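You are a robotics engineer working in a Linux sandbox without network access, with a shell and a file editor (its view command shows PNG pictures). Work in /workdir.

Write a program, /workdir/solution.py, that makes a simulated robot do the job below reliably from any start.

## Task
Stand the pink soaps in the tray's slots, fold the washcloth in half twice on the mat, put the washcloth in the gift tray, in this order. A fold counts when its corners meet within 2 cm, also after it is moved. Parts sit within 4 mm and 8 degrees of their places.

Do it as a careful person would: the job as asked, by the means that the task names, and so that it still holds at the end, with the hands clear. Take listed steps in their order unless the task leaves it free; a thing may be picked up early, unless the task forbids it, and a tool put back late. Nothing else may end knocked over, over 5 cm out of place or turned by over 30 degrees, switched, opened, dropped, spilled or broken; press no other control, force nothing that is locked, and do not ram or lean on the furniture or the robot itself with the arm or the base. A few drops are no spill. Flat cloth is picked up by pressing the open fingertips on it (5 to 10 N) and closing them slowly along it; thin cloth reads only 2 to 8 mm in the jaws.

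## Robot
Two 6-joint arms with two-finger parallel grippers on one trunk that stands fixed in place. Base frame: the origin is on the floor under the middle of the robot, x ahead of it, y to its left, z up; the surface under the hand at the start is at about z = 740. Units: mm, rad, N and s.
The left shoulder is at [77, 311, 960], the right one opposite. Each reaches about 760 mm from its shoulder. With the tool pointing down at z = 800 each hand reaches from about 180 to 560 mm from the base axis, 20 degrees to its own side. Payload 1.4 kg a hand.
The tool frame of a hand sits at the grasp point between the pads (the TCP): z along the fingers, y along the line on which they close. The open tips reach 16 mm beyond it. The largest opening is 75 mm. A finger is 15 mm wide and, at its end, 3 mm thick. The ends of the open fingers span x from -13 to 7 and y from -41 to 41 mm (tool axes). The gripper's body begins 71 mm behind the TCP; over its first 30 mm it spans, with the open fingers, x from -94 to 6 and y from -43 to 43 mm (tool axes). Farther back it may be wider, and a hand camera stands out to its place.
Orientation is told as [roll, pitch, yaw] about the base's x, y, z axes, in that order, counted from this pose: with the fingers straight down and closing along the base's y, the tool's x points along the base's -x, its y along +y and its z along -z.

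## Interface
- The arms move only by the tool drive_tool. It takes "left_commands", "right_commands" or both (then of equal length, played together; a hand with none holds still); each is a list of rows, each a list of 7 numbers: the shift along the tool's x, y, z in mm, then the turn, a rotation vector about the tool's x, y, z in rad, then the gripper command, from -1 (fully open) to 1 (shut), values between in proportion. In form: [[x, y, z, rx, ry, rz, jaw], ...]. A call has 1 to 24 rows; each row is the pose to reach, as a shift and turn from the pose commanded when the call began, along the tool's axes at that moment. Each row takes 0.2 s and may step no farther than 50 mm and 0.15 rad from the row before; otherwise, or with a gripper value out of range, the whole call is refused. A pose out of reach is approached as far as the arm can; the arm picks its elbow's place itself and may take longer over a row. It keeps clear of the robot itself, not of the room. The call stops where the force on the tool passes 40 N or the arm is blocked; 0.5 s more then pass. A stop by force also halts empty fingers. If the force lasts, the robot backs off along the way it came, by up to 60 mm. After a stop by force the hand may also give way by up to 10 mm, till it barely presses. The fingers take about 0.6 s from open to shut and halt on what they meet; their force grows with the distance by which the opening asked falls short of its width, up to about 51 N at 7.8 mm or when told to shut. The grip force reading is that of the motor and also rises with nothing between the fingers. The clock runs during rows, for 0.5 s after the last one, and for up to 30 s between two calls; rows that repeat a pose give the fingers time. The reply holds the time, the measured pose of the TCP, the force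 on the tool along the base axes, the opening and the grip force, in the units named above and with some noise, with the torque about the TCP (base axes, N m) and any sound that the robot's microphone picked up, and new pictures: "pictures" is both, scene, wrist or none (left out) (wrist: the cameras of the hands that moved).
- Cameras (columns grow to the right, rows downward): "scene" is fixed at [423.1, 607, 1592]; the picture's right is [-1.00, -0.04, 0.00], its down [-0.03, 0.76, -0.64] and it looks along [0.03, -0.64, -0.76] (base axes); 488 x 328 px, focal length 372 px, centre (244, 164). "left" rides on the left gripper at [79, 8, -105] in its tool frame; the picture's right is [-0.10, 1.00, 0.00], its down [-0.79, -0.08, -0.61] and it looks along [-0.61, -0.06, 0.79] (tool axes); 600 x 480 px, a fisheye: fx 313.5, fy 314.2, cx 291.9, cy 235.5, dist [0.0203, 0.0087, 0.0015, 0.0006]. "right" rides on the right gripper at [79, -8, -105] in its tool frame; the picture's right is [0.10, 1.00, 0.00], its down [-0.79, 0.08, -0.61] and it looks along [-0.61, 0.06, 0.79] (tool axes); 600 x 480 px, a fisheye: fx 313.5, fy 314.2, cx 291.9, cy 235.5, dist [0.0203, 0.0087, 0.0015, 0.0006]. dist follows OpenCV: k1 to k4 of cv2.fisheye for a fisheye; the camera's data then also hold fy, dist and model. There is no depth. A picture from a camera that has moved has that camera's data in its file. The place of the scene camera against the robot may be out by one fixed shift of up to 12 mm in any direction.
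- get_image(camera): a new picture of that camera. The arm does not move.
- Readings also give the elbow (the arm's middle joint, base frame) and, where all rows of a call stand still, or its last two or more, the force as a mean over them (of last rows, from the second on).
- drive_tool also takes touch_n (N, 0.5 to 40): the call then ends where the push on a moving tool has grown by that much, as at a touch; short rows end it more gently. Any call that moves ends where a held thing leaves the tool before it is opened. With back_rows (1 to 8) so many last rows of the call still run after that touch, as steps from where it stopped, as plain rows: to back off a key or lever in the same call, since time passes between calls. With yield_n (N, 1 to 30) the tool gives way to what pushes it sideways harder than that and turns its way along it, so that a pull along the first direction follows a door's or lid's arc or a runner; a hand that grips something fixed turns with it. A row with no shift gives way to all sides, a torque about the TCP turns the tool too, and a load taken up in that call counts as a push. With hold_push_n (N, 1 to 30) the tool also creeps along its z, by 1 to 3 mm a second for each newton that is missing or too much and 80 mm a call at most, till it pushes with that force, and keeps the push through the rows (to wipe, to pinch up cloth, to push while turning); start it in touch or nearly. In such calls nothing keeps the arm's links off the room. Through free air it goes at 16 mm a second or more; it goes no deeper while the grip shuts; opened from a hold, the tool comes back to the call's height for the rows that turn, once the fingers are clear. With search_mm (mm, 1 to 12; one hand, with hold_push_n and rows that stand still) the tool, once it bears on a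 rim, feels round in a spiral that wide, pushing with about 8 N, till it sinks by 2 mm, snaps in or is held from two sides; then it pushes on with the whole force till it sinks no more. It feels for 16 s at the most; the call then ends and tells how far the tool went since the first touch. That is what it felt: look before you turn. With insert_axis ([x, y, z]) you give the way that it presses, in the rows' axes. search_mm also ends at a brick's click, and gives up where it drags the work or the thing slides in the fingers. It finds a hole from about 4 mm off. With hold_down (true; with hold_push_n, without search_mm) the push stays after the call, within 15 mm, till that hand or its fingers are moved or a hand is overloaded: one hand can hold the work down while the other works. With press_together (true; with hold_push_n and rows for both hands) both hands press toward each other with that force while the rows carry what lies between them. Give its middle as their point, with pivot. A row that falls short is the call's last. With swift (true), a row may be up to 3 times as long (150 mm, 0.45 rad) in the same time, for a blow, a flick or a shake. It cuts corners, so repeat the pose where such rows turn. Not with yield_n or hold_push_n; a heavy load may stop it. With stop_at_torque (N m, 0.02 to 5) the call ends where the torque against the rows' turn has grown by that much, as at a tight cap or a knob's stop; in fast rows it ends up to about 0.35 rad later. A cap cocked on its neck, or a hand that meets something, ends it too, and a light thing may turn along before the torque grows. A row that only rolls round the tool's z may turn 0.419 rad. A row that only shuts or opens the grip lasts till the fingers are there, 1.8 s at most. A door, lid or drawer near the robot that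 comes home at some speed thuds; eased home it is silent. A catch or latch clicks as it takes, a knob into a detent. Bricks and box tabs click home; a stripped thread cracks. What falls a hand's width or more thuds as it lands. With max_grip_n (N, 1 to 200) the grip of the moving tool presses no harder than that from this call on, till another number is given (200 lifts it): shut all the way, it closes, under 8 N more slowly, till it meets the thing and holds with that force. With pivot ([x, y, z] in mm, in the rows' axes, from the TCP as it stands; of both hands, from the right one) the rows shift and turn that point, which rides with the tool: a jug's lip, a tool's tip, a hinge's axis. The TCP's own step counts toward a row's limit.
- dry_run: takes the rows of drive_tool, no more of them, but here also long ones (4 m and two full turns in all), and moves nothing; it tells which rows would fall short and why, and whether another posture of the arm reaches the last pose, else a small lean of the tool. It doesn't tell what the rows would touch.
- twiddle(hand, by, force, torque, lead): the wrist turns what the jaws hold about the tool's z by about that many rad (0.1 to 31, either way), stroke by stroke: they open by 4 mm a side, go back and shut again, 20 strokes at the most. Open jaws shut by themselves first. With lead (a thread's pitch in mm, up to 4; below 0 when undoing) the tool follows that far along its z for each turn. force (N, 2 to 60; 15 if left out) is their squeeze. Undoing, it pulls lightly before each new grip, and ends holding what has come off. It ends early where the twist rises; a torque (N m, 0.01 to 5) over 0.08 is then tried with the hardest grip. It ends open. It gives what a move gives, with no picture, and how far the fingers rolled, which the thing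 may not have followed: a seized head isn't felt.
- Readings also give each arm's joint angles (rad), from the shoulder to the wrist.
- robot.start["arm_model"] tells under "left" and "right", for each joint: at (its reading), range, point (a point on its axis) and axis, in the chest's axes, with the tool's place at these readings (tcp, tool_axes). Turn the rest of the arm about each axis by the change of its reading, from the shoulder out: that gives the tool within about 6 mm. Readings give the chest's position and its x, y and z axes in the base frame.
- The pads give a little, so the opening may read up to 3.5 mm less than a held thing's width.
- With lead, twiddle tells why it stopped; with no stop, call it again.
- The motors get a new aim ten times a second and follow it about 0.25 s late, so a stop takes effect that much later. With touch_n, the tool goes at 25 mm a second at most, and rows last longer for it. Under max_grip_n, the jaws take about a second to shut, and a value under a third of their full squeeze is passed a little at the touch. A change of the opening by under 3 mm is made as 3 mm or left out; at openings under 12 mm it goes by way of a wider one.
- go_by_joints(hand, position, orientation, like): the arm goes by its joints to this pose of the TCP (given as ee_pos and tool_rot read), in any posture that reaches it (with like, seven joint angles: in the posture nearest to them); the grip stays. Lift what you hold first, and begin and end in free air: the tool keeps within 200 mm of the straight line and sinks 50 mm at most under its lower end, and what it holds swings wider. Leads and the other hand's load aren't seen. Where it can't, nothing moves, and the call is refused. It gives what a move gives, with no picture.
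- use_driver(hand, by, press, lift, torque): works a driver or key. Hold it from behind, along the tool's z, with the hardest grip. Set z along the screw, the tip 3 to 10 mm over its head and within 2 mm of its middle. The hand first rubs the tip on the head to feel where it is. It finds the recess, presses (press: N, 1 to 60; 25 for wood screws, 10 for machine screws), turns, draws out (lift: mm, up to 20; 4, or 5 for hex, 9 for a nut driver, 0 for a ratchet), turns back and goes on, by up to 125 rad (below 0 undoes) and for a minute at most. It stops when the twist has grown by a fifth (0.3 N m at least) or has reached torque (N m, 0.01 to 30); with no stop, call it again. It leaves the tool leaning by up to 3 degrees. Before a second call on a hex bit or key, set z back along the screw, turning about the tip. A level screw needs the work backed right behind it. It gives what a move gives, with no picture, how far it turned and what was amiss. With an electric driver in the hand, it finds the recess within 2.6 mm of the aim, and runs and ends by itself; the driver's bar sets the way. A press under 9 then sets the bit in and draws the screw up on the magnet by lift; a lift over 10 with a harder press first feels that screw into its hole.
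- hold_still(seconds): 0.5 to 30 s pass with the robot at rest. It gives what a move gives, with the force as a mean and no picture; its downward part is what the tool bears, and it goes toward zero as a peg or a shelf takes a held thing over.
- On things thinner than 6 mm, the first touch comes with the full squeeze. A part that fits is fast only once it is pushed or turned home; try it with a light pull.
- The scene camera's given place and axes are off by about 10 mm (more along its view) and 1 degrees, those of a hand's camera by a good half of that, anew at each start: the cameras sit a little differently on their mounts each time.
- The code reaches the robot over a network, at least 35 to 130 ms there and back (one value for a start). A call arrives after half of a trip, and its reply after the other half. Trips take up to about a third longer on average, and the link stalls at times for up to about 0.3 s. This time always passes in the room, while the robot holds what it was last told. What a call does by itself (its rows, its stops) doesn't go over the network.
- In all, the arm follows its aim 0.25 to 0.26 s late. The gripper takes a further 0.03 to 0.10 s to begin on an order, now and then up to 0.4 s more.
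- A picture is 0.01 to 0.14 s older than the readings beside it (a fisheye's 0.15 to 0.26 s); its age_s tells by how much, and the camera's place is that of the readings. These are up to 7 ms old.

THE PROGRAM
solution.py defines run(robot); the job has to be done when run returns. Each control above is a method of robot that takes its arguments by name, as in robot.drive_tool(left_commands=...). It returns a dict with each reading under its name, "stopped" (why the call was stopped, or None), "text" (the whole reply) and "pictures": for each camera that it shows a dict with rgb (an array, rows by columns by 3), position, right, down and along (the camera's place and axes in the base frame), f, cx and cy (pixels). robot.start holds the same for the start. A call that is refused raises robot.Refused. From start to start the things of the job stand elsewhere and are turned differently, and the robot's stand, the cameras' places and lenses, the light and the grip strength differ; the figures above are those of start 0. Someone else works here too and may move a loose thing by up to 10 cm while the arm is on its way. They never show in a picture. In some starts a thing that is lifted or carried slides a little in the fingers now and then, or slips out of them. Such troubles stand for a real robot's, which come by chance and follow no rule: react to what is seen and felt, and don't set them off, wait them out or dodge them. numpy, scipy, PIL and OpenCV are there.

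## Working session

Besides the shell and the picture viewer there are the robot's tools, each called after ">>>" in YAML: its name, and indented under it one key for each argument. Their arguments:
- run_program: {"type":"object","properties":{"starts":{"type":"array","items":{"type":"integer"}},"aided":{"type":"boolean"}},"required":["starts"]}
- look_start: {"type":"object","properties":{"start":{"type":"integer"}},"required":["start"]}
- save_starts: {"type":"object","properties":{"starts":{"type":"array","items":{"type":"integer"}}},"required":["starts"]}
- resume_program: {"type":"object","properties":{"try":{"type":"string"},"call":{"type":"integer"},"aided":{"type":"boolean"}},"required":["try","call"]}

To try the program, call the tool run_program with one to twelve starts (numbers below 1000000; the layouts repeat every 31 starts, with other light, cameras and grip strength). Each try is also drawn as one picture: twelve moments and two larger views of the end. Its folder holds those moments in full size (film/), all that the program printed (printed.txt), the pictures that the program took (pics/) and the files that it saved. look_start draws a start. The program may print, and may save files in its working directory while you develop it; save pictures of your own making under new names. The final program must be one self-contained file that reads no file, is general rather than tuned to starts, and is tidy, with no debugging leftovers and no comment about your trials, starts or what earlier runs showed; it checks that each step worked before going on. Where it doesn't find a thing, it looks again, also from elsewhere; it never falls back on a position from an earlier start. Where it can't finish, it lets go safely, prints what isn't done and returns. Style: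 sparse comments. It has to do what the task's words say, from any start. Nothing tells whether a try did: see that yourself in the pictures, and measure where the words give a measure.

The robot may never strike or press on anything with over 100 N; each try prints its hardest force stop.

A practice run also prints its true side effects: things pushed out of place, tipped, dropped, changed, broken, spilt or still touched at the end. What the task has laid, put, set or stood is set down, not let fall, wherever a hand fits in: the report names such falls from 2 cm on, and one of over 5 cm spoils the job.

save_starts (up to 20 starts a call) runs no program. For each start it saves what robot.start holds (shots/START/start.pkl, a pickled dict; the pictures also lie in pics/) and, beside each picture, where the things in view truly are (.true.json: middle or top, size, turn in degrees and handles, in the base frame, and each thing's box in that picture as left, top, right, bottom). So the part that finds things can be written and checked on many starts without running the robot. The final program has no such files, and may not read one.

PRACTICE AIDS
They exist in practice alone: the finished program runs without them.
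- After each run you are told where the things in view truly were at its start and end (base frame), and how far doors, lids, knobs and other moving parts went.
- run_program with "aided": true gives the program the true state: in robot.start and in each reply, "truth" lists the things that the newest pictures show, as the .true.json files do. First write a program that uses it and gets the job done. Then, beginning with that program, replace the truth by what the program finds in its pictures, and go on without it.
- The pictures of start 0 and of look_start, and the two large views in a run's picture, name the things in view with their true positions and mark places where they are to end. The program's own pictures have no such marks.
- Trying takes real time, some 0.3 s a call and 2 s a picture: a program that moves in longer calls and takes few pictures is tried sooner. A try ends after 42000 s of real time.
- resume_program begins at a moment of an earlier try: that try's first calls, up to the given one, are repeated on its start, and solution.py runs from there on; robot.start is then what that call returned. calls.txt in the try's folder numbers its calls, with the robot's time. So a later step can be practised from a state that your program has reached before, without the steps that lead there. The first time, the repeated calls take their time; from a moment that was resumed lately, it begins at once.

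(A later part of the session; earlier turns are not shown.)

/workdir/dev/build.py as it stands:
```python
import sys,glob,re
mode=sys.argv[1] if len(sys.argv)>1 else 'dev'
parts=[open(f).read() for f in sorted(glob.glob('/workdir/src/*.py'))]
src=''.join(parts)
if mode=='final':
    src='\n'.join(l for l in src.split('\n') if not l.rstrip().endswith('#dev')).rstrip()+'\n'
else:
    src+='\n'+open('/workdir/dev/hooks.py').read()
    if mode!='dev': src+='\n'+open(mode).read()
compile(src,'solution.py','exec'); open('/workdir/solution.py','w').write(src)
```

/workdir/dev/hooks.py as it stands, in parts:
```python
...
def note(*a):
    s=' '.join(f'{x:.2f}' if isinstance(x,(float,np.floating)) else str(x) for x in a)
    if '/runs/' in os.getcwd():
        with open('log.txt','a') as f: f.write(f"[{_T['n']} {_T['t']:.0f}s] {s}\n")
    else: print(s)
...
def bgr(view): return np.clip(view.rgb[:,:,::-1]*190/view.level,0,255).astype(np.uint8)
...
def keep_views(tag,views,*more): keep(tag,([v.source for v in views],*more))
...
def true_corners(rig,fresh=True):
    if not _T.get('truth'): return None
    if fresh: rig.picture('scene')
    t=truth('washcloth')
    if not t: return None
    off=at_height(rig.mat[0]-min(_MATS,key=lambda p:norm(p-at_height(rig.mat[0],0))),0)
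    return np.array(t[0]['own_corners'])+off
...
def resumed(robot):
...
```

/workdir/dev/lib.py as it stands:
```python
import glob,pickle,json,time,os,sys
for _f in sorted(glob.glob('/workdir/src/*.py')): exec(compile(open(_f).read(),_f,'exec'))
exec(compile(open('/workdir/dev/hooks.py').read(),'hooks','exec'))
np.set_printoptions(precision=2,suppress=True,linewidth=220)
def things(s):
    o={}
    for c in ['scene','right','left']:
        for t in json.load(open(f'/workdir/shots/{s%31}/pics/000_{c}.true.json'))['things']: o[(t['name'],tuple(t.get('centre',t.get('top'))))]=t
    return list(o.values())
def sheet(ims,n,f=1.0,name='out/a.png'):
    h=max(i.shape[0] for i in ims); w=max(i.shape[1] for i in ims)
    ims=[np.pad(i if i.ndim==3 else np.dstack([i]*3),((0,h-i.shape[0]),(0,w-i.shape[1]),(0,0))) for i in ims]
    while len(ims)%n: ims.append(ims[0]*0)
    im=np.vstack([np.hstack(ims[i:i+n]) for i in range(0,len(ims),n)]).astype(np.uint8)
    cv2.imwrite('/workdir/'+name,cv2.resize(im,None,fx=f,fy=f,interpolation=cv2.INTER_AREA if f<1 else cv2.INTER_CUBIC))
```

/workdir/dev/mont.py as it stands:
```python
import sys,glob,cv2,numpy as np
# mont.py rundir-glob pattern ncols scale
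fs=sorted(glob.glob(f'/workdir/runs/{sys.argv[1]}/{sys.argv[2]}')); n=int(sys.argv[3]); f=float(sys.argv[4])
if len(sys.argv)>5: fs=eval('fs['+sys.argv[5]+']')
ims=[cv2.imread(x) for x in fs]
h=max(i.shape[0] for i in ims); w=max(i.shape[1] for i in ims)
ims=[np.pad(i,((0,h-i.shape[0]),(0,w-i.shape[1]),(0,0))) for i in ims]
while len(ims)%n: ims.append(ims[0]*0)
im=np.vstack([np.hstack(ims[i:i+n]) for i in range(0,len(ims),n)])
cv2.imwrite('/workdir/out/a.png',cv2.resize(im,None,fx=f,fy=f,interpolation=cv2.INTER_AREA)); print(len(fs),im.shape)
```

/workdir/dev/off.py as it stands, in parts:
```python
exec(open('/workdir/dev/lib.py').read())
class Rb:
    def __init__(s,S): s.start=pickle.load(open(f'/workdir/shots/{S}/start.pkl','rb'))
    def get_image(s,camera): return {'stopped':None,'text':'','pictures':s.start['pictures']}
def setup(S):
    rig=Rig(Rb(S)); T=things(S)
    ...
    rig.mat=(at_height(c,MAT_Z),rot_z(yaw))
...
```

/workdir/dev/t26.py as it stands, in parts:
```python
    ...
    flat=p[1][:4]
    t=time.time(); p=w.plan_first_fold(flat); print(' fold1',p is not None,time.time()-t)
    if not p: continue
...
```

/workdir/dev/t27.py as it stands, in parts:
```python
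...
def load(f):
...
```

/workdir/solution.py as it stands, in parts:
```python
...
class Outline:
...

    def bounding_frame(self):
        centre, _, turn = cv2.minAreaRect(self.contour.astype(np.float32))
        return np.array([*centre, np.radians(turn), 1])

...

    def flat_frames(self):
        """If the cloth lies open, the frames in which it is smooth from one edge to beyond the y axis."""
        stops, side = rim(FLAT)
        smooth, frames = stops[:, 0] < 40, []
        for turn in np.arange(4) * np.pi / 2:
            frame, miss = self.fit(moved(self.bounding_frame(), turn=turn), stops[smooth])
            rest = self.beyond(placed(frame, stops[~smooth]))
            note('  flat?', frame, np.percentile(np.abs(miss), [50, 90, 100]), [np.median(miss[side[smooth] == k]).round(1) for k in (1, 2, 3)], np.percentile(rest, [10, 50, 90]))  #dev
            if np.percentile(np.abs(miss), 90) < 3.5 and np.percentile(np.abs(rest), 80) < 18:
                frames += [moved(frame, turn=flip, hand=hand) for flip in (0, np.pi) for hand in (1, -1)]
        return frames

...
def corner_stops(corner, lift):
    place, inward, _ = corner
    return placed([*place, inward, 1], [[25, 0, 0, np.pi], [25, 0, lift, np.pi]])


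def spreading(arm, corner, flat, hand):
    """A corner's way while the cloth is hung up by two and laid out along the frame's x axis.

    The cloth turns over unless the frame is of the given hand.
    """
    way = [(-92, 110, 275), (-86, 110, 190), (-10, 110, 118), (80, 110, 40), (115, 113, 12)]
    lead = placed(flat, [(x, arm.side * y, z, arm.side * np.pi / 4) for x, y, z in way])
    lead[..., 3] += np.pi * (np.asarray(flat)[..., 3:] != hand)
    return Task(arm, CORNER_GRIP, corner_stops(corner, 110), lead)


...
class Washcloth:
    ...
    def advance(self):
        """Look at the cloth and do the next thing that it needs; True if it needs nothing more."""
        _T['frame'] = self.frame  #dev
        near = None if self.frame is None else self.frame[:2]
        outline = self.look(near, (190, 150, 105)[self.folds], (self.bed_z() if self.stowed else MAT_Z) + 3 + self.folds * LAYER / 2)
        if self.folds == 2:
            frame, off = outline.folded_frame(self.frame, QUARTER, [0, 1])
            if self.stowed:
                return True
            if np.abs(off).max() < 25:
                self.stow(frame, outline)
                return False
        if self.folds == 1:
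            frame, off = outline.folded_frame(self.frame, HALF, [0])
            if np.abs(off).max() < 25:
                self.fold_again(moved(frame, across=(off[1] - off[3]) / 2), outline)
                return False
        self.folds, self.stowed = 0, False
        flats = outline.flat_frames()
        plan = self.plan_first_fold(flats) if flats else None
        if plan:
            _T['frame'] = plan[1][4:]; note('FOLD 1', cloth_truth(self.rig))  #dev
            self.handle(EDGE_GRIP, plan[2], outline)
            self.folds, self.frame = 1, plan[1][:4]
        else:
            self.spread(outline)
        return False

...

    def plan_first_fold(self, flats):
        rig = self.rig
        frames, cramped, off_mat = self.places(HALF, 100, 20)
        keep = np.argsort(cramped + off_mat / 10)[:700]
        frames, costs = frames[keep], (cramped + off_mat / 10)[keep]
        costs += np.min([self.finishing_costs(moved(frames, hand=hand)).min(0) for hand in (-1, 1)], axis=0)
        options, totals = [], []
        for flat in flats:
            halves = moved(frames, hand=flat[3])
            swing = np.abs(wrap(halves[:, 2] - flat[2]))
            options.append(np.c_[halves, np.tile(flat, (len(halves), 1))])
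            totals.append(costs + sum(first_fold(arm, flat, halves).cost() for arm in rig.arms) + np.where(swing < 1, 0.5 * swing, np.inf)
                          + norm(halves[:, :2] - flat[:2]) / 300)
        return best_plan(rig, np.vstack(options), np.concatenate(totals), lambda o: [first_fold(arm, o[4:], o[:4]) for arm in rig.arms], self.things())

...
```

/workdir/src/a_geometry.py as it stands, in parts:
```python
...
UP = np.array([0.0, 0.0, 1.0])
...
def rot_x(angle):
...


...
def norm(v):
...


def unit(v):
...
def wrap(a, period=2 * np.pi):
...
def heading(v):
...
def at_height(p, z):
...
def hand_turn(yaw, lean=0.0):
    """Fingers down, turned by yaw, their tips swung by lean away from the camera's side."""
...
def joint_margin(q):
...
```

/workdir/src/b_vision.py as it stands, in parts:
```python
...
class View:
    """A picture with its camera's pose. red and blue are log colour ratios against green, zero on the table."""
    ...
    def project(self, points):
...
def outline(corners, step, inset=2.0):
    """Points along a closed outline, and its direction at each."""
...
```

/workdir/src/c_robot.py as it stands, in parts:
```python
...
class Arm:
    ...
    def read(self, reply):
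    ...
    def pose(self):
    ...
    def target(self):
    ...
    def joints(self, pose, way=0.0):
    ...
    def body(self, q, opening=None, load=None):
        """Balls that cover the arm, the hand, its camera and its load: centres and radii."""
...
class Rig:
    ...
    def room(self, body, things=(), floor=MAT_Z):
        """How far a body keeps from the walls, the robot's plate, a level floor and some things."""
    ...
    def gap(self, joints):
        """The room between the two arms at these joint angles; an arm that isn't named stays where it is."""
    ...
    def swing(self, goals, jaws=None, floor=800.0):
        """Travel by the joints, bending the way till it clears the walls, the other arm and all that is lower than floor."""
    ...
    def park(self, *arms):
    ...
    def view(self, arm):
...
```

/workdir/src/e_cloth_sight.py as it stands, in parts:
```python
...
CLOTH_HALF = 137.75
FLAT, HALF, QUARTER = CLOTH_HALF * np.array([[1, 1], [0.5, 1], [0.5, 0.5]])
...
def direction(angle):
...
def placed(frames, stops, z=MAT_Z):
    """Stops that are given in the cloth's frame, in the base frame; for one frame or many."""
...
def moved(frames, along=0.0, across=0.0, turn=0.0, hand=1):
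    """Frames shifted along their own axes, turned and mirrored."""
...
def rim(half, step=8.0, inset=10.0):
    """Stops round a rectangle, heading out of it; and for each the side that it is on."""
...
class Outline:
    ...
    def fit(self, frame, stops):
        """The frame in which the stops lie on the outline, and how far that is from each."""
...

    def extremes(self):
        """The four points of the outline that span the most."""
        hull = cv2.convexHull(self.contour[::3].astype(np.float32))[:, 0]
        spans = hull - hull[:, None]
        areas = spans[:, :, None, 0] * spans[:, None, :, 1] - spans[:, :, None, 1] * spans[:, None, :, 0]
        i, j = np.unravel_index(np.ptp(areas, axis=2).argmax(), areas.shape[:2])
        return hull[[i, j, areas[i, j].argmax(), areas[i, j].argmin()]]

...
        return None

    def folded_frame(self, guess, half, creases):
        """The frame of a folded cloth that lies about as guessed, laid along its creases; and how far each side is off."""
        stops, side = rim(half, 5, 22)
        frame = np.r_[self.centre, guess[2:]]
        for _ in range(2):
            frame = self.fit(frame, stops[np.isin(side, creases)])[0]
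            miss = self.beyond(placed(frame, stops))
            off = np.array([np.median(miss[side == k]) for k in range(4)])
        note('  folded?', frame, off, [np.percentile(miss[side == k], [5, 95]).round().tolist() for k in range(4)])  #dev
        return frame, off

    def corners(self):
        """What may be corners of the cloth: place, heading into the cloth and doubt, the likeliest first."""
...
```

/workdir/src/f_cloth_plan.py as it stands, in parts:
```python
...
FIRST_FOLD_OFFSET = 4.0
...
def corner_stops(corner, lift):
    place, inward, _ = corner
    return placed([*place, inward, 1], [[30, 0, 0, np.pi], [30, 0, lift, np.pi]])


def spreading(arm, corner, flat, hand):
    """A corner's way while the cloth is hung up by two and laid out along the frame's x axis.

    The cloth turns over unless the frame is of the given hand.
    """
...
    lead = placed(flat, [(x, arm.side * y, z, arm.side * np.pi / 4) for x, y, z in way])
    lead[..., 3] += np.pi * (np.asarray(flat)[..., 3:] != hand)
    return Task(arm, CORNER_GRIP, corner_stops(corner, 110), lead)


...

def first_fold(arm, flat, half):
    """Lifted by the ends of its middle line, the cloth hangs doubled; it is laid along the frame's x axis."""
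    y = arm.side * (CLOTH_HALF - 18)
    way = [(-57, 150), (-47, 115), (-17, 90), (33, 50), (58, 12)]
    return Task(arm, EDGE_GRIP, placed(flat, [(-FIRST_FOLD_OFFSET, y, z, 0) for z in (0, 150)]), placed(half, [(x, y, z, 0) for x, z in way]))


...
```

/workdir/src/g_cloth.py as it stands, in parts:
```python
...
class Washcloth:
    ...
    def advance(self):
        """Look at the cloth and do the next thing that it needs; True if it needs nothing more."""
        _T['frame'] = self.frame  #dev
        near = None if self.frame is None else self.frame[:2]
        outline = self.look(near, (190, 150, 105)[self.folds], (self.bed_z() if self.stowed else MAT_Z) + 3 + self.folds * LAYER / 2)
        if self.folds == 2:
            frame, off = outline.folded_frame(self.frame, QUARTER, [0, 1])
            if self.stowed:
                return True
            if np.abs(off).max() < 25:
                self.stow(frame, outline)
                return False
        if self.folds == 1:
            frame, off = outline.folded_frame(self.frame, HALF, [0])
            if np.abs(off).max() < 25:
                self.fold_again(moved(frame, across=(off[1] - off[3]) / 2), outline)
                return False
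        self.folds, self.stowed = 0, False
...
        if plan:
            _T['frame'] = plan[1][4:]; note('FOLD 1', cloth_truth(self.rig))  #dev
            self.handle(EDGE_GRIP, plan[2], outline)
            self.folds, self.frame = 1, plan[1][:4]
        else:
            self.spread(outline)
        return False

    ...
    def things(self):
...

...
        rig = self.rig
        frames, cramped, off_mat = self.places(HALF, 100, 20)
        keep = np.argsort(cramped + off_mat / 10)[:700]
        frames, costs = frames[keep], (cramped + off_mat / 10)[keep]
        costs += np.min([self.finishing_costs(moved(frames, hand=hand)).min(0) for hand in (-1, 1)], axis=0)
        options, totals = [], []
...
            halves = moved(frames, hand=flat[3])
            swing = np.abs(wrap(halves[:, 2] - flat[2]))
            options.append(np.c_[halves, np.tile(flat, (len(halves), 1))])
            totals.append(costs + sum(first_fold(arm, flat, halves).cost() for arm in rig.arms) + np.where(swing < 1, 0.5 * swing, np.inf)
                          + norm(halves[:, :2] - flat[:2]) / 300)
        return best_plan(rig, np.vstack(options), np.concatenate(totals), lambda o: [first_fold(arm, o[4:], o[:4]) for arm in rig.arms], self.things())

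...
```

View /workdir/out/a.png

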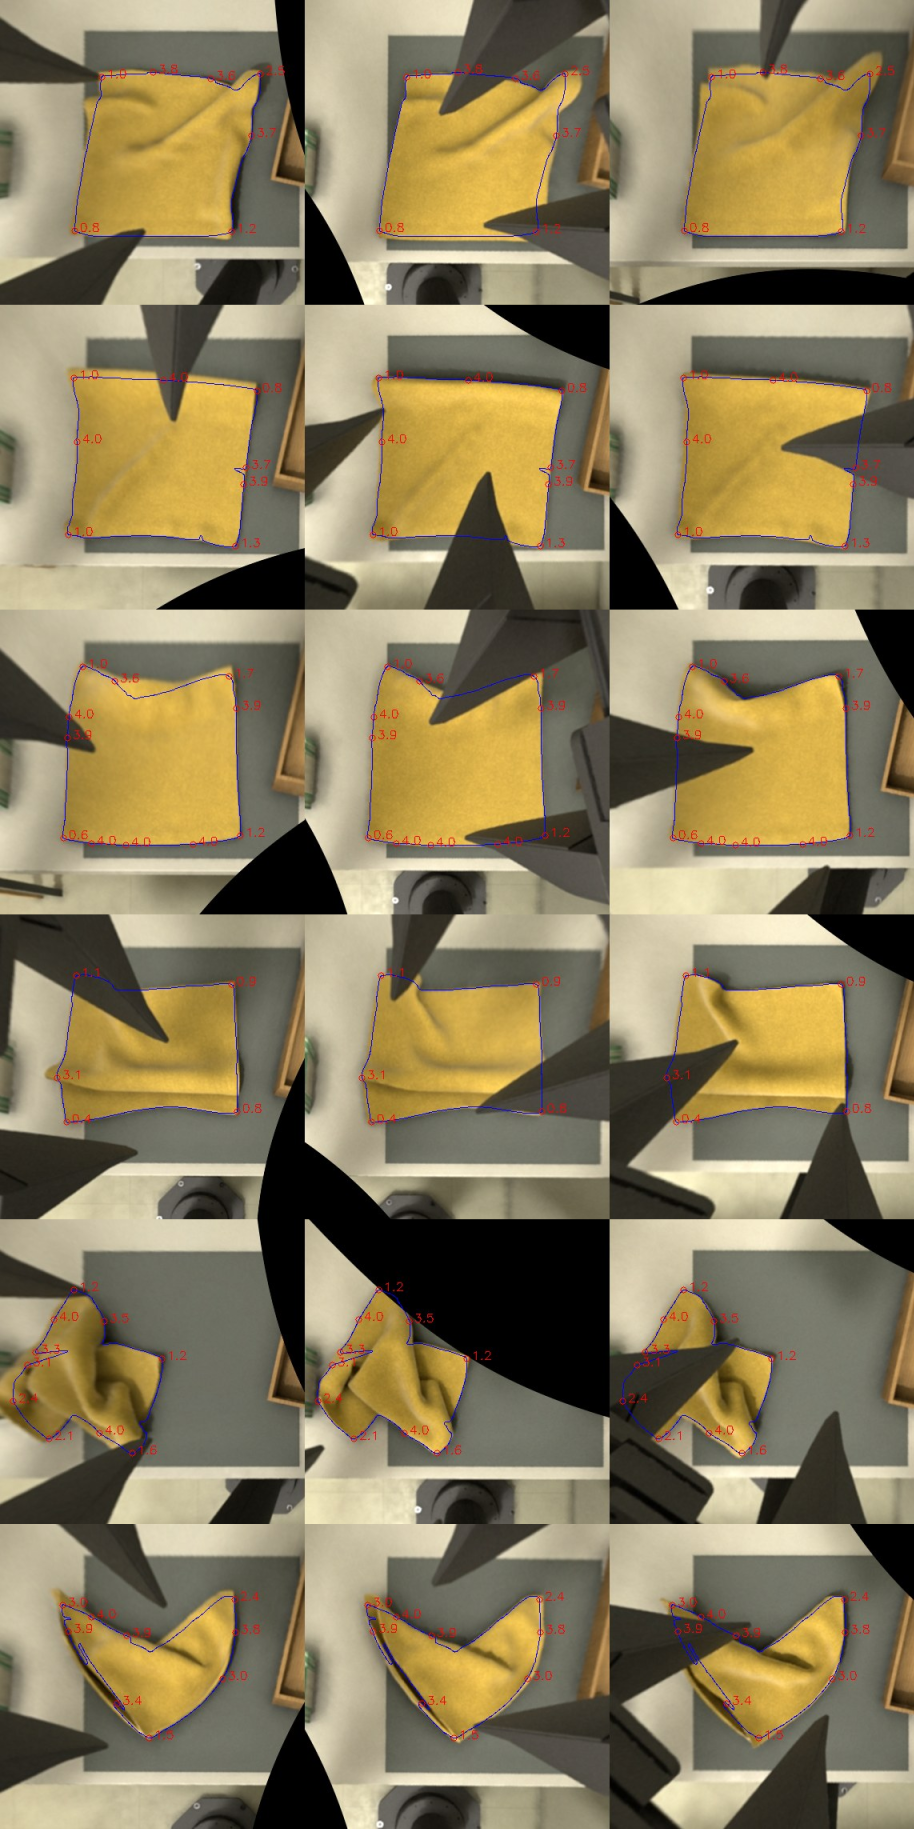

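```bash
cd /workdir
python3 - <<'E'
s=open('src/e_cloth_sight.py').read()
a=s.index("    def flat_frames(self):"); b=s.index("    def folded_frame(")
s=s[:a]+'''    def flat_frame(self, laid):
        """If the cloth is smooth from the edge that trailed to its middle, the frame with its y axis on that middle line."""
        stops = rim(FLAT, 4, 8)[0]
        stops = stops[stops[:, 0] < 30]
        frame = self.fit(np.r_[self.centre, laid[2:]], stops)[0]
        ends, worst = [], 0
        for sign in (1, -1):
            own, miss = self.fit(frame, stops[sign * stops[:, 1] > 85])
            ends.append(placed(own, [[0, sign * CLOTH_HALF, 0, 0]])[0, :2])
            worst = max(worst, np.percentile(np.abs(miss), 90), 30 * abs(wrap(own[2] - frame[2])))
            note('  flat?', own, np.percentile(np.abs(miss), [50, 90, 100]), placed(own, [[-CLOTH_HALF, sign * CLOTH_HALF, 0, 0]])[0, :2])  #dev
        note('  flat?', worst, norm(ends[0] - ends[1]) - 2 * CLOTH_HALF, self.area / (2 * CLOTH_HALF) ** 2)  #dev
        if worst < 3.5 and abs(norm(ends[0] - ends[1]) - 2 * CLOTH_HALF) < 14 and self.area > 3.3 * CLOTH_HALF ** 2:
            return np.r_[np.mean(ends, axis=0), heading(ends[0] - ends[1]) - laid[3] * np.pi / 2, laid[3]]
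        return None

'''+s[b:]
a=s.index("    def bounding_frame(self):"); b=s.index("    def extremes(")
s=s[:a]+s[b:]
open('src/e_cloth_sight.py','w').write(s)
s=open('src/g_cloth.py').read()
s=s.replace('''        flats = outline.flat_frames()
        plan = self.plan_first_fold(flats) if flats else None
''','''        flat = None if self.frame is None else outline.flat_frame(self.frame)
        plan = None if flat is None else self.plan_first_fold(flat)
''').replace("def plan_first_fold(self, flats):","def plan_first_fold(self, middle):").replace("        for flat in flats:\n","        for flat in (moved(middle, turn=turn, hand=hand) for turn in (0, np.pi) for hand in (1, -1)):\n")
open('src/g_cloth.py','w').write(s)
s=open('src/f_cloth_plan.py').read()
s=s.replace("[[25, 0, 0, np.pi], [25, 0, lift, np.pi]]","[[30, 0, 0, np.pi], [30, 0, lift, np.pi]]")
s=s.replace("way = [(-92, 110, 275), (-86, 110, 190), (-10, 110, 118), (80, 110, 40), (115, 113, 12)]","way = [(-125, 110, 280), (-105, 110, 225), (-35, 110, 145), (60, 110, 65), (115, 112, 28), (115, 112, 12)]")
open('src/f_cloth_plan.py','w').write(s)
s=open('dev/t26.py').read().replace("[flat]","flat"); open('dev/t26.py','w').write(s)
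E
cat > dev/t28.py <<'E'
__name__='x'; exec(open('/workdir/dev/t27.py').read())
for f in sorted(glob.glob('/workdir/runs/036_start0/k*cloth.pkl'))[:4]:
    o,views,tr,mat,tray=load(f); print(f[14:],np.array(tr[0]['own_corners'])[:,:2]+(mat[0]-[488,-40,0])[:2].round(1))
    print(o.flat_frame(np.array([465,19,0,1.]) if 'k001' not in f else np.array([465,19,np.pi,-1.])))
E
python3 dev/t28.py
```

```text
036_start0/k001_cloth.pkl [[ 586.8  101.1]
 [ 580.8 -150.9]
 [ 338.8  -83.9]
 [ 336.8  138.1]]
  flat? [430.04  -9.57   2.93  -1.  ] [0.58 4.4  6.91] [593.84  95.89]
  flat? [458.54  20.08   2.88  -1.  ] [ 1.62  9.63 30.  ] [ 556.33 -148.41]
  flat? 9.63 -34.68 0.82
None
036_start0/k003_cloth.pkl [[ 341.8  149.1]
 [ 587.8  134.1]
 [ 550.8 -139.9]
 [ 324.8 -109.9]]
  flat? [467.75   0.31  -0.08   1.  ] [0.98 2.32 5.42] [342.09 149.17]
  flat? [476.17   8.03  -0.11   1.  ] [ 0.52  1.7  17.04] [ 324.02 -113.64]
  flat? 2.32 -8.42 0.88
[470.14   4.35  -0.07   1.  ]
036_start0/k005_cloth.pkl [[ 342.8  158.1]
 [ 614.8  129.1]
 [ 579.8 -109.9]
 [ 346.8 -117.9]]
  flat? [472.09  14.95  -0.05   1.  ] [0.83 1.95 2.66] [341.08 159.13]
  flat? [474.36  24.76   0.05   1.  ] [0.51 1.41 3.13] [ 343.33 -119.39]
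  flat? 1.95 -10.11 0.89
[479.8   19.86   0.01   1.  ]
036_start0/k007_cloth.pkl [[ 607.8  138.1]
 [ 376.8  157.1]
 [ 390.8 -109.9]
 [ 590.8 -105.9]]
  flat? [507.78  15.18  -0.1    1.  ] [ 1.7   7.66 10.92] [383.91 165.54]
  flat? [527.81  26.73   0.03   1.  ] [0.52 1.66 3.47] [ 393.76 -114.62]
  flat? 7.66 -12.02 0.71
None
```

```bash
cd /workdir && python3 - <<'E'
s=open('src/e_cloth_sight.py').read()
s=s.replace('''        """If the cloth is smooth from the edge that trailed to its middle, the frame with its y axis on that middle line."""''','''        """If the cloth is smooth from the edge that trailed to its middle: the frame with that line for its y axis, and its length."""''')
s=s.replace("laid[3] * np.pi / 2, laid[3]]\n","laid[3] * np.pi / 2, laid[3]], norm(ends[0] - ends[1])\n")
open('src/e_cloth_sight.py','w').write(s)
s=open('src/g_cloth.py').read()
s=s.replace("self.plan_first_fold(flat)","self.plan_first_fold(*flat)").replace("def plan_first_fold(self, middle):","def plan_first_fold(self, middle, width):")
s=s.replace("first_fold(arm, flat, halves)","first_fold(arm, flat, halves, width)").replace("first_fold(arm, o[4:], o[:4])","first_fold(arm, o[4:], o[:4], width)")
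open('src/g_cloth.py','w').write(s)
s=open('src/f_cloth_plan.py').read()
s=s.replace("def first_fold(arm, flat, half):","def first_fold(arm, flat, half, width=2 * CLOTH_HALF):")
s=s.replace('''    y = arm.side * (CLOTH_HALF - 18)
''','''    y = arm.side * (CLOTH_HALF - 18)
    take = [(-FIRST_FOLD_OFFSET, arm.side * (width / 2 - 18), 0, 0), (-FIRST_FOLD_OFFSET, y, 150, 0)]
''').replace("placed(flat, [(-FIRST_FOLD_OFFSET, y, z, 0) for z in (0, 150)])","placed(flat, take)")
open('src/f_cloth_plan.py','w').write(s)
s=open('dev/t26.py').read().replace("w.plan_first_fold(flat)","w.plan_first_fold(flat,275)"); open('dev/t26.py','w').write(s)
E
cat > exp/e22.py <<'E'
def run(robot):
    rig,w=resumed(robot)
    w.frame=np.array([465.05,19.16,0,1])
    for _ in range(4):
        if w.advance() or w.folds==0: break
    rig.park(*rig.arms)
E
python3 dev/build.py exp/e22.py; sed -n '219,223p;243,247p' runs/036_start0/calls.txt
cat > dev/lg.sh <<'E'
#!/bin/bash
# compact log of a run
cut -c1-${2:-200} /workdir/runs/$1/log.txt | grep -v "settle\|slot cover\|  soap " | sed 's/np.float32//g; s/array//g; s/  */ /g; s/(\[ */[/g; s/ *\])/]/g'
E
chmod +x dev/lg.sh
```

```text
219 383.7 s drive_tool
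220 383.8 s get_image
221 384.0 s get_image
222 389.2 s drive_tool
223 389.3 s get_image
243 429.6 s drive_tool
244 429.6 s get_image
245 429.9 s get_image
246 436.6 s drive_tool
247 436.7 s get_image
```

>>> resume_program:
  try: "036_start0"
  call: 221
  aided: true

```text
start 0: the program ran to its end; ended at 505 s after 77 calls; force stops 0; side effects: none; picture: runs/037_start0/film.png
truly, at the start (base frame, mm): gift tray middle [533.0, -296.0, 756.0], turned -12.0 degrees; guest soap middle [344.0, 283.0, 767.0], turned -115.0 degrees; guest soap middle [536.0, 206.0, 767.0], turned -7.0 degrees; guest soap middle [369.0, 190.0, 767.0], turned -35.0 degrees; guest soap middle [522.0, 152.0, 767.0], turned 161.0 degrees; washcloth middle [441.0, -27.0, 760.0], its own corners [[454.0, -25.0, 745.0], [529.0, -109.0, 745.0], [321.0, -20.0, 745.0], [446.0, 112.0, 746.0]], 40% lying open; mat top [488.0, -40.0, 742.0], turned -90.0 degrees; gift tray top [500.0, -289.0, 746.0], turned -12.0 degrees; brown mailer right front ear middle [369.0, 433.0, 741.0], turned to -0.0 degrees (shut 90.0, open 0.0); brown mailer front wall middle [368.0, 540.0, 741.0], turned to 0.0 degrees (shut 90.0, open 0.0); brown mailer right outer wall middle [447.0, 424.0, 741.0], turned to -0.0 degrees (shut 90.0, open 0.0); brown mailer right wall top middle [447.0, 393.0, 741.0], turned to -0.0 degrees (shut 90.0, open 0.0); brown mailer middle [447.0, 540.0, 741.0], turned -90.0 degrees; brown mailer right inner wall middle [447.0, 363.0, 741.0], turned to -0.0 degrees (shut 90.0, open 0.0); brown mailer left front ear middle [369.0, 647.0, 741.0], turned to -0.0 degrees (shut 90.0, open 0.0); banded soap bar middle [448.0, 270.0, 755.0], turned -4.0 degrees
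truly, at the end (base frame, mm): gift tray middle [531.0, -296.0, 756.0], turned -12.0 degrees; guest soap middle [638.0, -243.0, 774.0], turned 167.0 degrees; guest soap middle [617.0, -340.0, 773.0], turned 167.0 degrees; guest soap middle [606.0, -389.0, 772.0], turned 167.0 degrees; guest soap middle [628.0, -292.0, 773.0], turned -13.0 degrees; washcloth middle [502.0, -273.0, 759.0], its own corners [[427.0, -331.0, 760.0], [429.0, -309.0, 770.0], [429.0, -325.0, 749.0], [417.0, -317.0, 757.0]], 27% lying open; mat top [488.0, -40.0, 742.0], turned -90.0 degrees; gift tray top [498.0, -288.0, 746.0], turned -12.0 degrees; brown mailer right front ear middle [369.0, 433.0, 741.0], turned to -0.0 degrees (shut 90.0, open 0.0); brown mailer front wall middle [368.0, 540.0, 741.0], turned to 0.0 degrees (shut 90.0, open 0.0); brown mailer right wall top middle [447.0, 393.0, 741.0], turned to -0.0 degrees (shut 90.0, open 0.0); brown mailer right inner wall middle [447.0, 363.0, 741.0], turned to -0.0 degrees (shut 90.0, open 0.0); brown mailer right outer wall middle [447.0, 424.0, 741.0], turned to -0.0 degrees (shut 90.0, open 0.0); banded soap bar middle [448.0, 270.0, 755.0], turned -4.0 degrees; brown mailer middle [447.0, 540.0, 741.0], turned -90.0 degrees; brown mailer right back ear middle [525.0, 433.0, 741.0], turned to 0.0 degrees (shut 90.0, open 0.0)
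truly, parts that move: brown mailer right front ear turns from 90 (shut) to 0 (open) degrees: -0 at the start, -0 to -0 on the way, -0 at the end; brown mailer front wall turns from 90 (shut) to 0 (open) degrees: 0 at the start, 0 to 0 on the way, 0 at the end; brown mailer right outer wall turns from 90 (shut) to 0 (open) degrees: -0 at the start, -0 to -0 on the way, -0 at the end; brown mailer right wall top turns from 90 (shut) to 0 (open) degrees: -0 at the start, -0 to -0 on the way, -0 at the end; brown mailer right inner wall turns from 90 (shut) to 0 (open) degrees: -0 at the start, -0 to -0 on the way, -0 at the end; brown mailer left front ear turns from 90 (shut) to 0 (open) degrees: -0 at the start, -0 to -0 on the way, -0 at the end; brown mailer right back ear turns from 90 (shut) to 0 (open) degrees: 0 at the start, 0 to 0 on the way, 0 at the end; brown mailer right lid wing turns from 90 (shut) to 0 (open) degrees: 0 at the start, 0 to 0 on the way, 0 at the end
```

```bash
cd /workdir && dev/lg.sh 037_start0 240; python3 dev/mont.py '037_start0' 'd*.jpg' 1 0.8
```

```text
[11 396s] look right [462.56 7.37] 67696 True [0.78 0.81 1.02 1.8 ] C (-123,130,10) (123,115,3) (86,-159,3) (-140,-129,7) span 359
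[11 396s] flat? [467.02 2.53 -0.07 1. ] [0.71 1.92 2.52] [339.77 150.03]
[11 396s] flat? [474.39 9.58 -0.1 1. ] [0.43 1.19 2.58] [ 323.56 -113.71]
[11 396s] flat? 1.92 -7.61 0.89
[11 396s] plan [444.98 -0.77 -0. 1. 468.89 6.21 -0.06 1. ] cost 1.95 0.19 [('left', [[-94.0, 20.0], [-90.0, 20.0]], ('right', [[86.0, 10.0], [90.0, 10.0]]]
[12 396s] FOLD 1 C (-136,135,10) (111,135,3) (91,-141,3) (-137,-125,7) span 359
[18 406s] pressed ([-2.94, -0.53, 0.9], [1.2, 0.3, 7.6]) ([-0.7 , 0.32, 0.23], [-0.2, -0.1, 7.1])
[20 413s] shut (6.3, [-1.64, -0.42, 0.13]) (6.3, [-0.62, 0.29, -0.18]) C (-125,142,1) (111,135,4) (96,-140,3) (-126,-132,8) span 359
[23 420s] led (3.6, [-1.3 , -1.02, 5.43]) (3.8, [0.85, -1.11, 2.92]) C (-93,127,12) (-89,124,4) (-68,-153,6) (-78,-146,16) span 281
[33 437s] look right [450.5 -2.32] 39751 True [0.66 0.89 0.99 1.9 3.94] C (-62,140,12) (-58,136,3) (-53,-141,6) (-63,-134,16) span 281
[33 437s] folded? [453.16 -2.33 0.01 1. ] [0.05 4.73 4.95 1.34] [[-2.0, 1.0], [0.0, 6.0], [3.0, 7.0], [-0.0, 3.0]]
[33 437s] plan [453.14 -0.63 0.01 1. 0. ] cost 0.15 0.12 [('left', [[1.0, 20.0], [1.0, 20.0]]]
[34 437s] FOLD 2 C (-68,140,12) (-64,136,3) (-63,-141,6) (-73,-133,16) span 281
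[40 449s] pressed ([-6.56, 3.54, -4.12], [2.4, -1. , 8.])
[42 451s] shut (7.3, [-6.12, 9.43, 0.18]) C (-55,130,28) (-51,129,13) (-63,-141,6) (-73,-132,16) span 271
[45 455s] led (6.9, [-1.19, -0.08, 4.38]) C (-57,-70,48) (-51,-67,33) (-63,-141,6) (-73,-132,15) span 75
[55 470s] look right [451.47 -71.14] 20976 True [1.6 1.68 1.73 2.15] C (-59,-80,17) (-60,-53,23) (-63,-72,4) (-74,-64,12) span 27
[55 470s] folded? [454.34 -65.43 0.04 1. ] [-0.25 0.03 5.98 9.81] [[-1.0, 5.0], [-1.0, 2.0], [4.0, 8.0], [6.0, 11.0]]
[55 470s] plan [ 494.36 -290.62 -0.22 1. ] cost 0.03 0.03 [('right', [[2.0, 10.0], [-12.0, 10.0]]]
[56 470s] STOW C (-61,-82,17) (-62,-55,23) (-65,-74,4) (-76,-66,12) span 27
[61 479s] pressed ([-3.41, -2.85, -3.38], [1.1, 0.3, 9.9])
[63 481s] shut (11.1, [-3.36, -15.05, 2.87]) C (-46,-59,15) (-50,-15,58) (-41,-60,9) (-63,-61,17) span 48
[67 489s] led (10.5, [2.84, -1.72, 5.21]) C (-19,-266,24) (-15,-224,67) (-13,-269,16) (-36,-265,24) span 46
[76 500s] look right [ 498.2 -278.36] 20482 True [1.27 1.71 1.72 1.87] C (-60,-55,18) (-63,-33,28) (-59,-49,7) (-73,-44,15) span 22
[76 500s] folded? [ 501.97 -275.91 -0.23 1. ] [-0.17 -0.05 6.82 5.23] [[-2.0, 4.0], [-2.0, 1.0], [5.0, 9.0], [3.0, 7.0]]
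4 (1524, 1143, 3)
```

View /workdir/out/a.png

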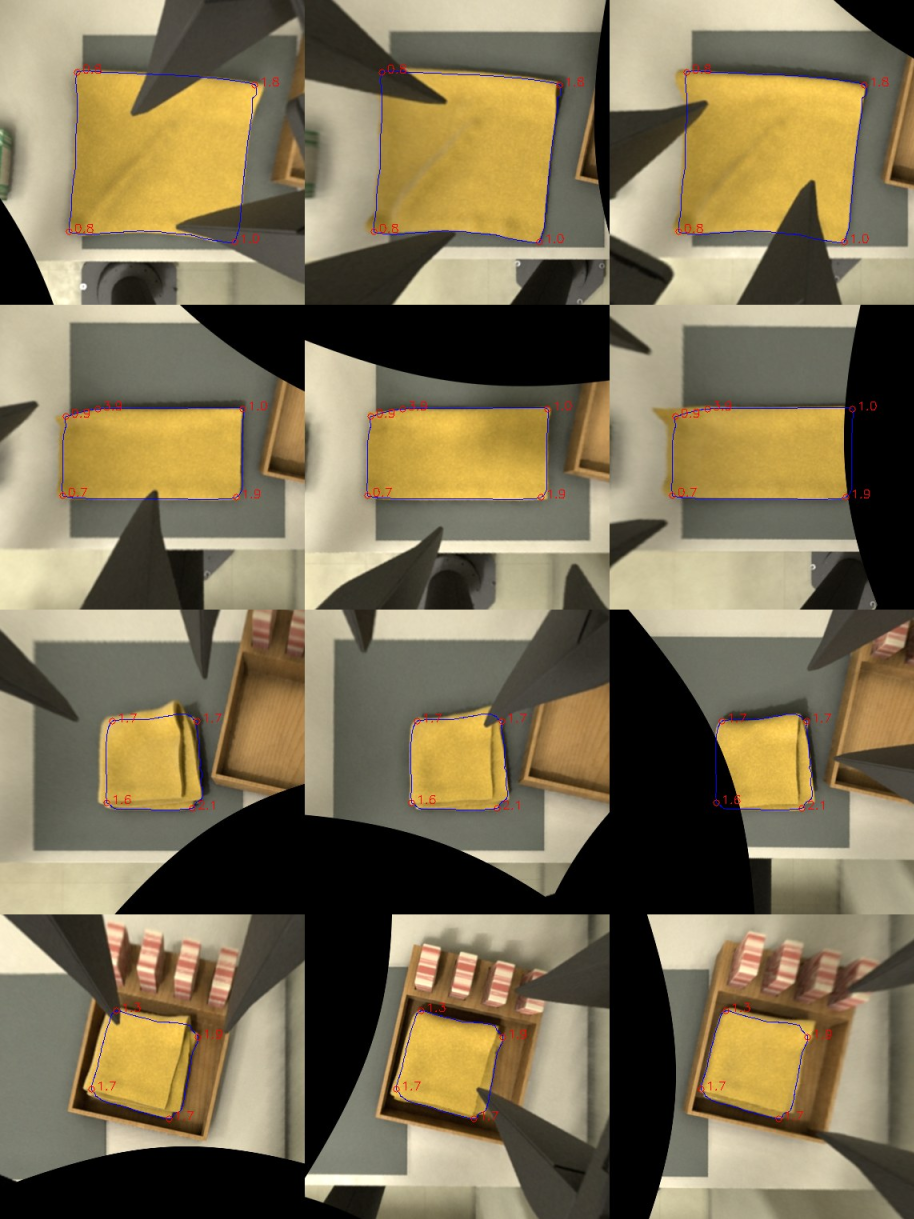

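```bash
cd /workdir
cat dev/st.py; cat > exp/e23.py <<'E'
def run(robot):
    rig,w=resumed(robot); a=rig.right
    C=true_corners(rig); target=at_height(C.mean(0),755); out=heading(target[:2]-np.array([451.,-71])); ims=[]; views=[]
    random=np.random.default_rng(0)
    for az,el in ((0,35),(0,55),(-45,40),(45,40),(-45,62),(45,62),(0,88),(180,60)):
        d=np.r_[direction(out+np.radians(az))*np.cos(np.radians(el)),np.sin(np.radians(el))]; best=None
        yaw,lean,roll=random.uniform([-np.pi,-1.0,-0.8],[np.pi,1.3,0.8],(20000,3)).T
        R=hand_turn(yaw,lean)@rot_x(roll)
        for dist in (140,170,200,240):
            eye=target+d*dist; loc=-d@R
            q=a.joints((eye-R@a.eye()[0],R)); ok=(joint_margin(q)>0.08)&(loc[:,0]<0.0)&(loc[:,0]>-0.42)&(np.abs(loc[:,1])<0.5)&(loc[:,2]>0)
            if ok.any(): ok[ok]=(rig.room(a.body(q[ok],75),floor=775)>10)&(rig.gap({a:q[ok]})>30)&(rig.room(a.body(q[ok],75),w.things())>20)
            if ok.any(): best=q[ok][norm(q[ok]-a.q).argmin()]; break
        note(az,el,dist,best)
        if best is None: continue
        rig.swing({a:best},{a:75},floor=790); v=rig.view(a); views.append(v)
    keep_views('corner',views,C)
E
python3 dev/build.py exp/e23.py
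```

```text
exec(open('/workdir/dev/lib.py').read())
def texture(view):
    g=np.log(view.grey+2); h=cv2.GaussianBlur(g,(0,0),0.7)-cv2.GaussianBlur(g,(0,0),2.5)
    return (h/np.sqrt(cv2.GaussianBlur(h*h,(0,0),2.0)+0.004**2)).astype(np.float32)
def relief(views,grid,heights,window=2.2):
    layers=[np.dstack([texture(v)*v.open,v.open,v.yellow()*v.open]) for v in views]
    costs=[]
    for z in heights:
        pts=grid.points(z); S=np.array([v.look_up(l,pts) for v,l in zip(views,layers)])
        t,o,y=S[...,0],S[...,1],S[...,2]
        blur=lambda x: cv2.GaussianBlur(x,(0,0),window/grid.step)
        n=o.sum(0); energy=(t*t).sum(0)
        ncc=blur(t.sum(0)**2-energy)/(blur(energy*np.maximum(n-1,0))+0.3)
        frac=y.sum(0)/np.maximum(n,1)
        costs.append(ncc-1.0*(1-frac))
    costs=np.array(costs); best=costs.argmax(0)
    return heights[best],costs.max(0),costs
if __name__=='__main__':
    ims=[]
    for f in sys.argv[1:]:
        out,C,target=pickle.load(open(glob.glob(f)[0],'rb'))
        views=[View(*o) for o in out]; grid=Grid(target,np.array([75,75]),0.6); t0=time.time()
        H,Q,_=relief(views,grid,np.arange(743,790,1.0)); print(time.time()-t0)
        im=cv2.applyColorMap(np.uint8(np.clip((H-742)*6,0,255)),cv2.COLORMAP_TURBO); im[Q<0.2]=0
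        k=2; im=cv2.resize(im,None,fx=k,fy=k,interpolation=cv2.INTER_NEAREST)
        for i,c in enumerate(C):
            p=np.int32((c[:2]-grid.origin)/grid.step*k)[::-1]; cv2.circle(im,tuple(map(int,p)),4,(255,255,255),1); cv2.putText(im,str(i),tuple(map(int,p+6)),0,0.5,(255,255,255))
        v=views[0]; o=cv2.resize(v.look_up(bgr(v),grid.points(target[2]+5)),None,fx=k,fy=k)
        ims.append(np.vstack([im,o]))
    sheet(ims,len(ims),0.75)
```

>>> resume_program:
  try: "037_start0"
  call: 276
  aided: true

```text
start 0: the program ran to its end; ended at 497 s after 20 calls; force stops 0; side effects: none; picture: runs/038_start0/film.png
truly, at the start (base frame, mm): gift tray middle [533.0, -296.0, 756.0], turned -12.0 degrees; guest soap middle [344.0, 283.0, 767.0], turned -115.0 degrees; guest soap middle [536.0, 206.0, 767.0], turned -7.0 degrees; guest soap middle [369.0, 190.0, 767.0], turned -35.0 degrees; guest soap middle [522.0, 152.0, 767.0], turned 161.0 degrees; washcloth middle [441.0, -27.0, 760.0], its own corners [[454.0, -25.0, 745.0], [529.0, -109.0, 745.0], [321.0, -20.0, 745.0], [446.0, 112.0, 746.0]], 40% lying open; mat top [488.0, -40.0, 742.0], turned -90.0 degrees; gift tray top [500.0, -289.0, 746.0], turned -12.0 degrees; brown mailer right front ear middle [369.0, 433.0, 741.0], turned to -0.0 degrees (shut 90.0, open 0.0); brown mailer front wall middle [368.0, 540.0, 741.0], turned to 0.0 degrees (shut 90.0, open 0.0); brown mailer right outer wall middle [447.0, 424.0, 741.0], turned to -0.0 degrees (shut 90.0, open 0.0); brown mailer right wall top middle [447.0, 393.0, 741.0], turned to -0.0 degrees (shut 90.0, open 0.0); brown mailer middle [447.0, 540.0, 741.0], turned -90.0 degrees; brown mailer right inner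 wall middle [447.0, 363.0, 741.0], turned to -0.0 degrees (shut 90.0, open 0.0); brown mailer left front ear middle [369.0, 647.0, 741.0], turned to -0.0 degrees (shut 90.0, open 0.0); banded soap bar middle [448.0, 270.0, 755.0], turned -4.0 degrees
truly, at the end (base frame, mm): gift tray middle [531.0, -296.0, 756.0], turned -12.0 degrees; guest soap middle [638.0, -243.0, 774.0], turned 167.0 degrees; guest soap middle [617.0, -340.0, 773.0], turned 167.0 degrees; guest soap middle [606.0, -389.0, 772.0], turned 167.0 degrees; guest soap middle [628.0, -292.0, 773.0], turned -13.0 degrees; washcloth middle [455.0, -70.0, 755.0], its own corners [[399.0, -149.0, 759.0], [398.0, -122.0, 765.0], [395.0, -141.0, 746.0], [384.0, -133.0, 754.0]], 27% lying open; mat top [488.0, -40.0, 742.0], turned -90.0 degrees; gift tray top [498.0, -288.0, 746.0], turned -12.0 degrees; brown mailer right front ear middle [369.0, 433.0, 741.0], turned to -0.0 degrees (shut 90.0, open 0.0); brown mailer front wall middle [368.0, 540.0, 741.0], turned to 0.0 degrees (shut 90.0, open 0.0); brown mailer right wall top middle [447.0, 393.0, 741.0], turned to -0.0 degrees (shut 90.0, open 0.0); brown mailer right inner wall middle [447.0, 363.0, 741.0], turned to -0.0 degrees (shut 90.0, open 0.0); brown mailer right outer wall middle [447.0, 424.0, 741.0], turned to -0.0 degrees (shut 90.0, open 0.0); banded soap bar middle [448.0, 270.0, 755.0], turned -4.0 degrees; brown mailer middle [447.0, 540.0, 741.0], turned -90.0 degrees; brown mailer right back ear middle [525.0, 433.0, 741.0], turned to 0.0 degrees (shut 90.0, open 0.0)
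truly, parts that move: brown mailer right front ear turns from 90 (shut) to 0 (open) degrees: -0 at the start, -0 to -0 on the way, -0 at the end; brown mailer front wall turns from 90 (shut) to 0 (open) degrees: 0 at the start, 0 to 0 on the way, 0 at the end; brown mailer right outer wall turns from 90 (shut) to 0 (open) degrees: -0 at the start, -0 to -0 on the way, -0 at the end; brown mailer right wall top turns from 90 (shut) to 0 (open) degrees: -0 at the start, -0 to -0 on the way, -0 at the end; brown mailer right inner wall turns from 90 (shut) to 0 (open) degrees: -0 at the start, -0 to -0 on the way, -0 at the end; brown mailer left front ear turns from 90 (shut) to 0 (open) degrees: -0 at the start, -0 to -0 on the way, -0 at the end; brown mailer right back ear turns from 90 (shut) to 0 (open) degrees: 0 at the start, 0 to 0 on the way, 0 at the end; brown mailer right lid wing turns from 90 (shut) to 0 (open) degrees: 0 at the start, 0 to 0 on the way, 0 at the end
```

```bash
cd /workdir && dev/lg.sh 038_start0 && cat > dev/t29.py <<'E'
exec(open('/workdir/dev/lib.py').read())
src,C=pickle.load(open(glob.glob('/workdir/runs/'+sys.argv[1])[0],'rb')); ims=[]
for s in src:
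    v=View(*s); t=C.mean(0); z=unit(t-v.pose[0]); x=unit(np.cross(z,UP)); y=np.cross(z,x)
    g=(np.moveaxis(np.indices((400,400)),0,-1)-200)*0.25; P=t+g[...,1:]*x+g[...,:1]*y
    im=np.ascontiguousarray(cv2.remap(bgr(v),v.project(P).astype(np.float32),None,cv2.INTER_CUBIC))
    for c in C:
        p=v.pose[0]+(c-v.pose[0])*norm(t-v.pose[0])/((c-v.pose[0])@z)-t
        cv2.circle(im,(int(200+p@x*4),int(200+p@y*4)),2,(0,0,255),-1)
    ims.append(im)
sheet(ims,4)
E
python3 dev/t29.py '038*/k*corner.pkl'
```

```text
[4 0s] 0 35 140 [ 0.2 0.41 2.25 -0.16 0.82 -0.02]
[6 476s] 0 55 140 [0.19 0.5 2.03 0.03 0.88 0.27]
[8 479s] -45 40 140 [ 0.48 0.35 2.3 -0.25 1.36 0.33]
[10 482s] 45 40 140 [ 0.28 0.51 1.99 0.06 1.16 -0.46]
[12 484s] -45 62 140 [0.53 0.54 1.84 0.33 1.28 0. ]
[14 487s] 45 62 140 [ 0.44 0.62 1.7 0.48 1.34 -0.47]
[16 490s] 0 88 170 [ 0.7 0.71 1.51 0.75 1.7 -0.63]
[18 493s] 180 60 170 [ 0.78 0.82 1.37 1.41 1.57 -1.91]
```

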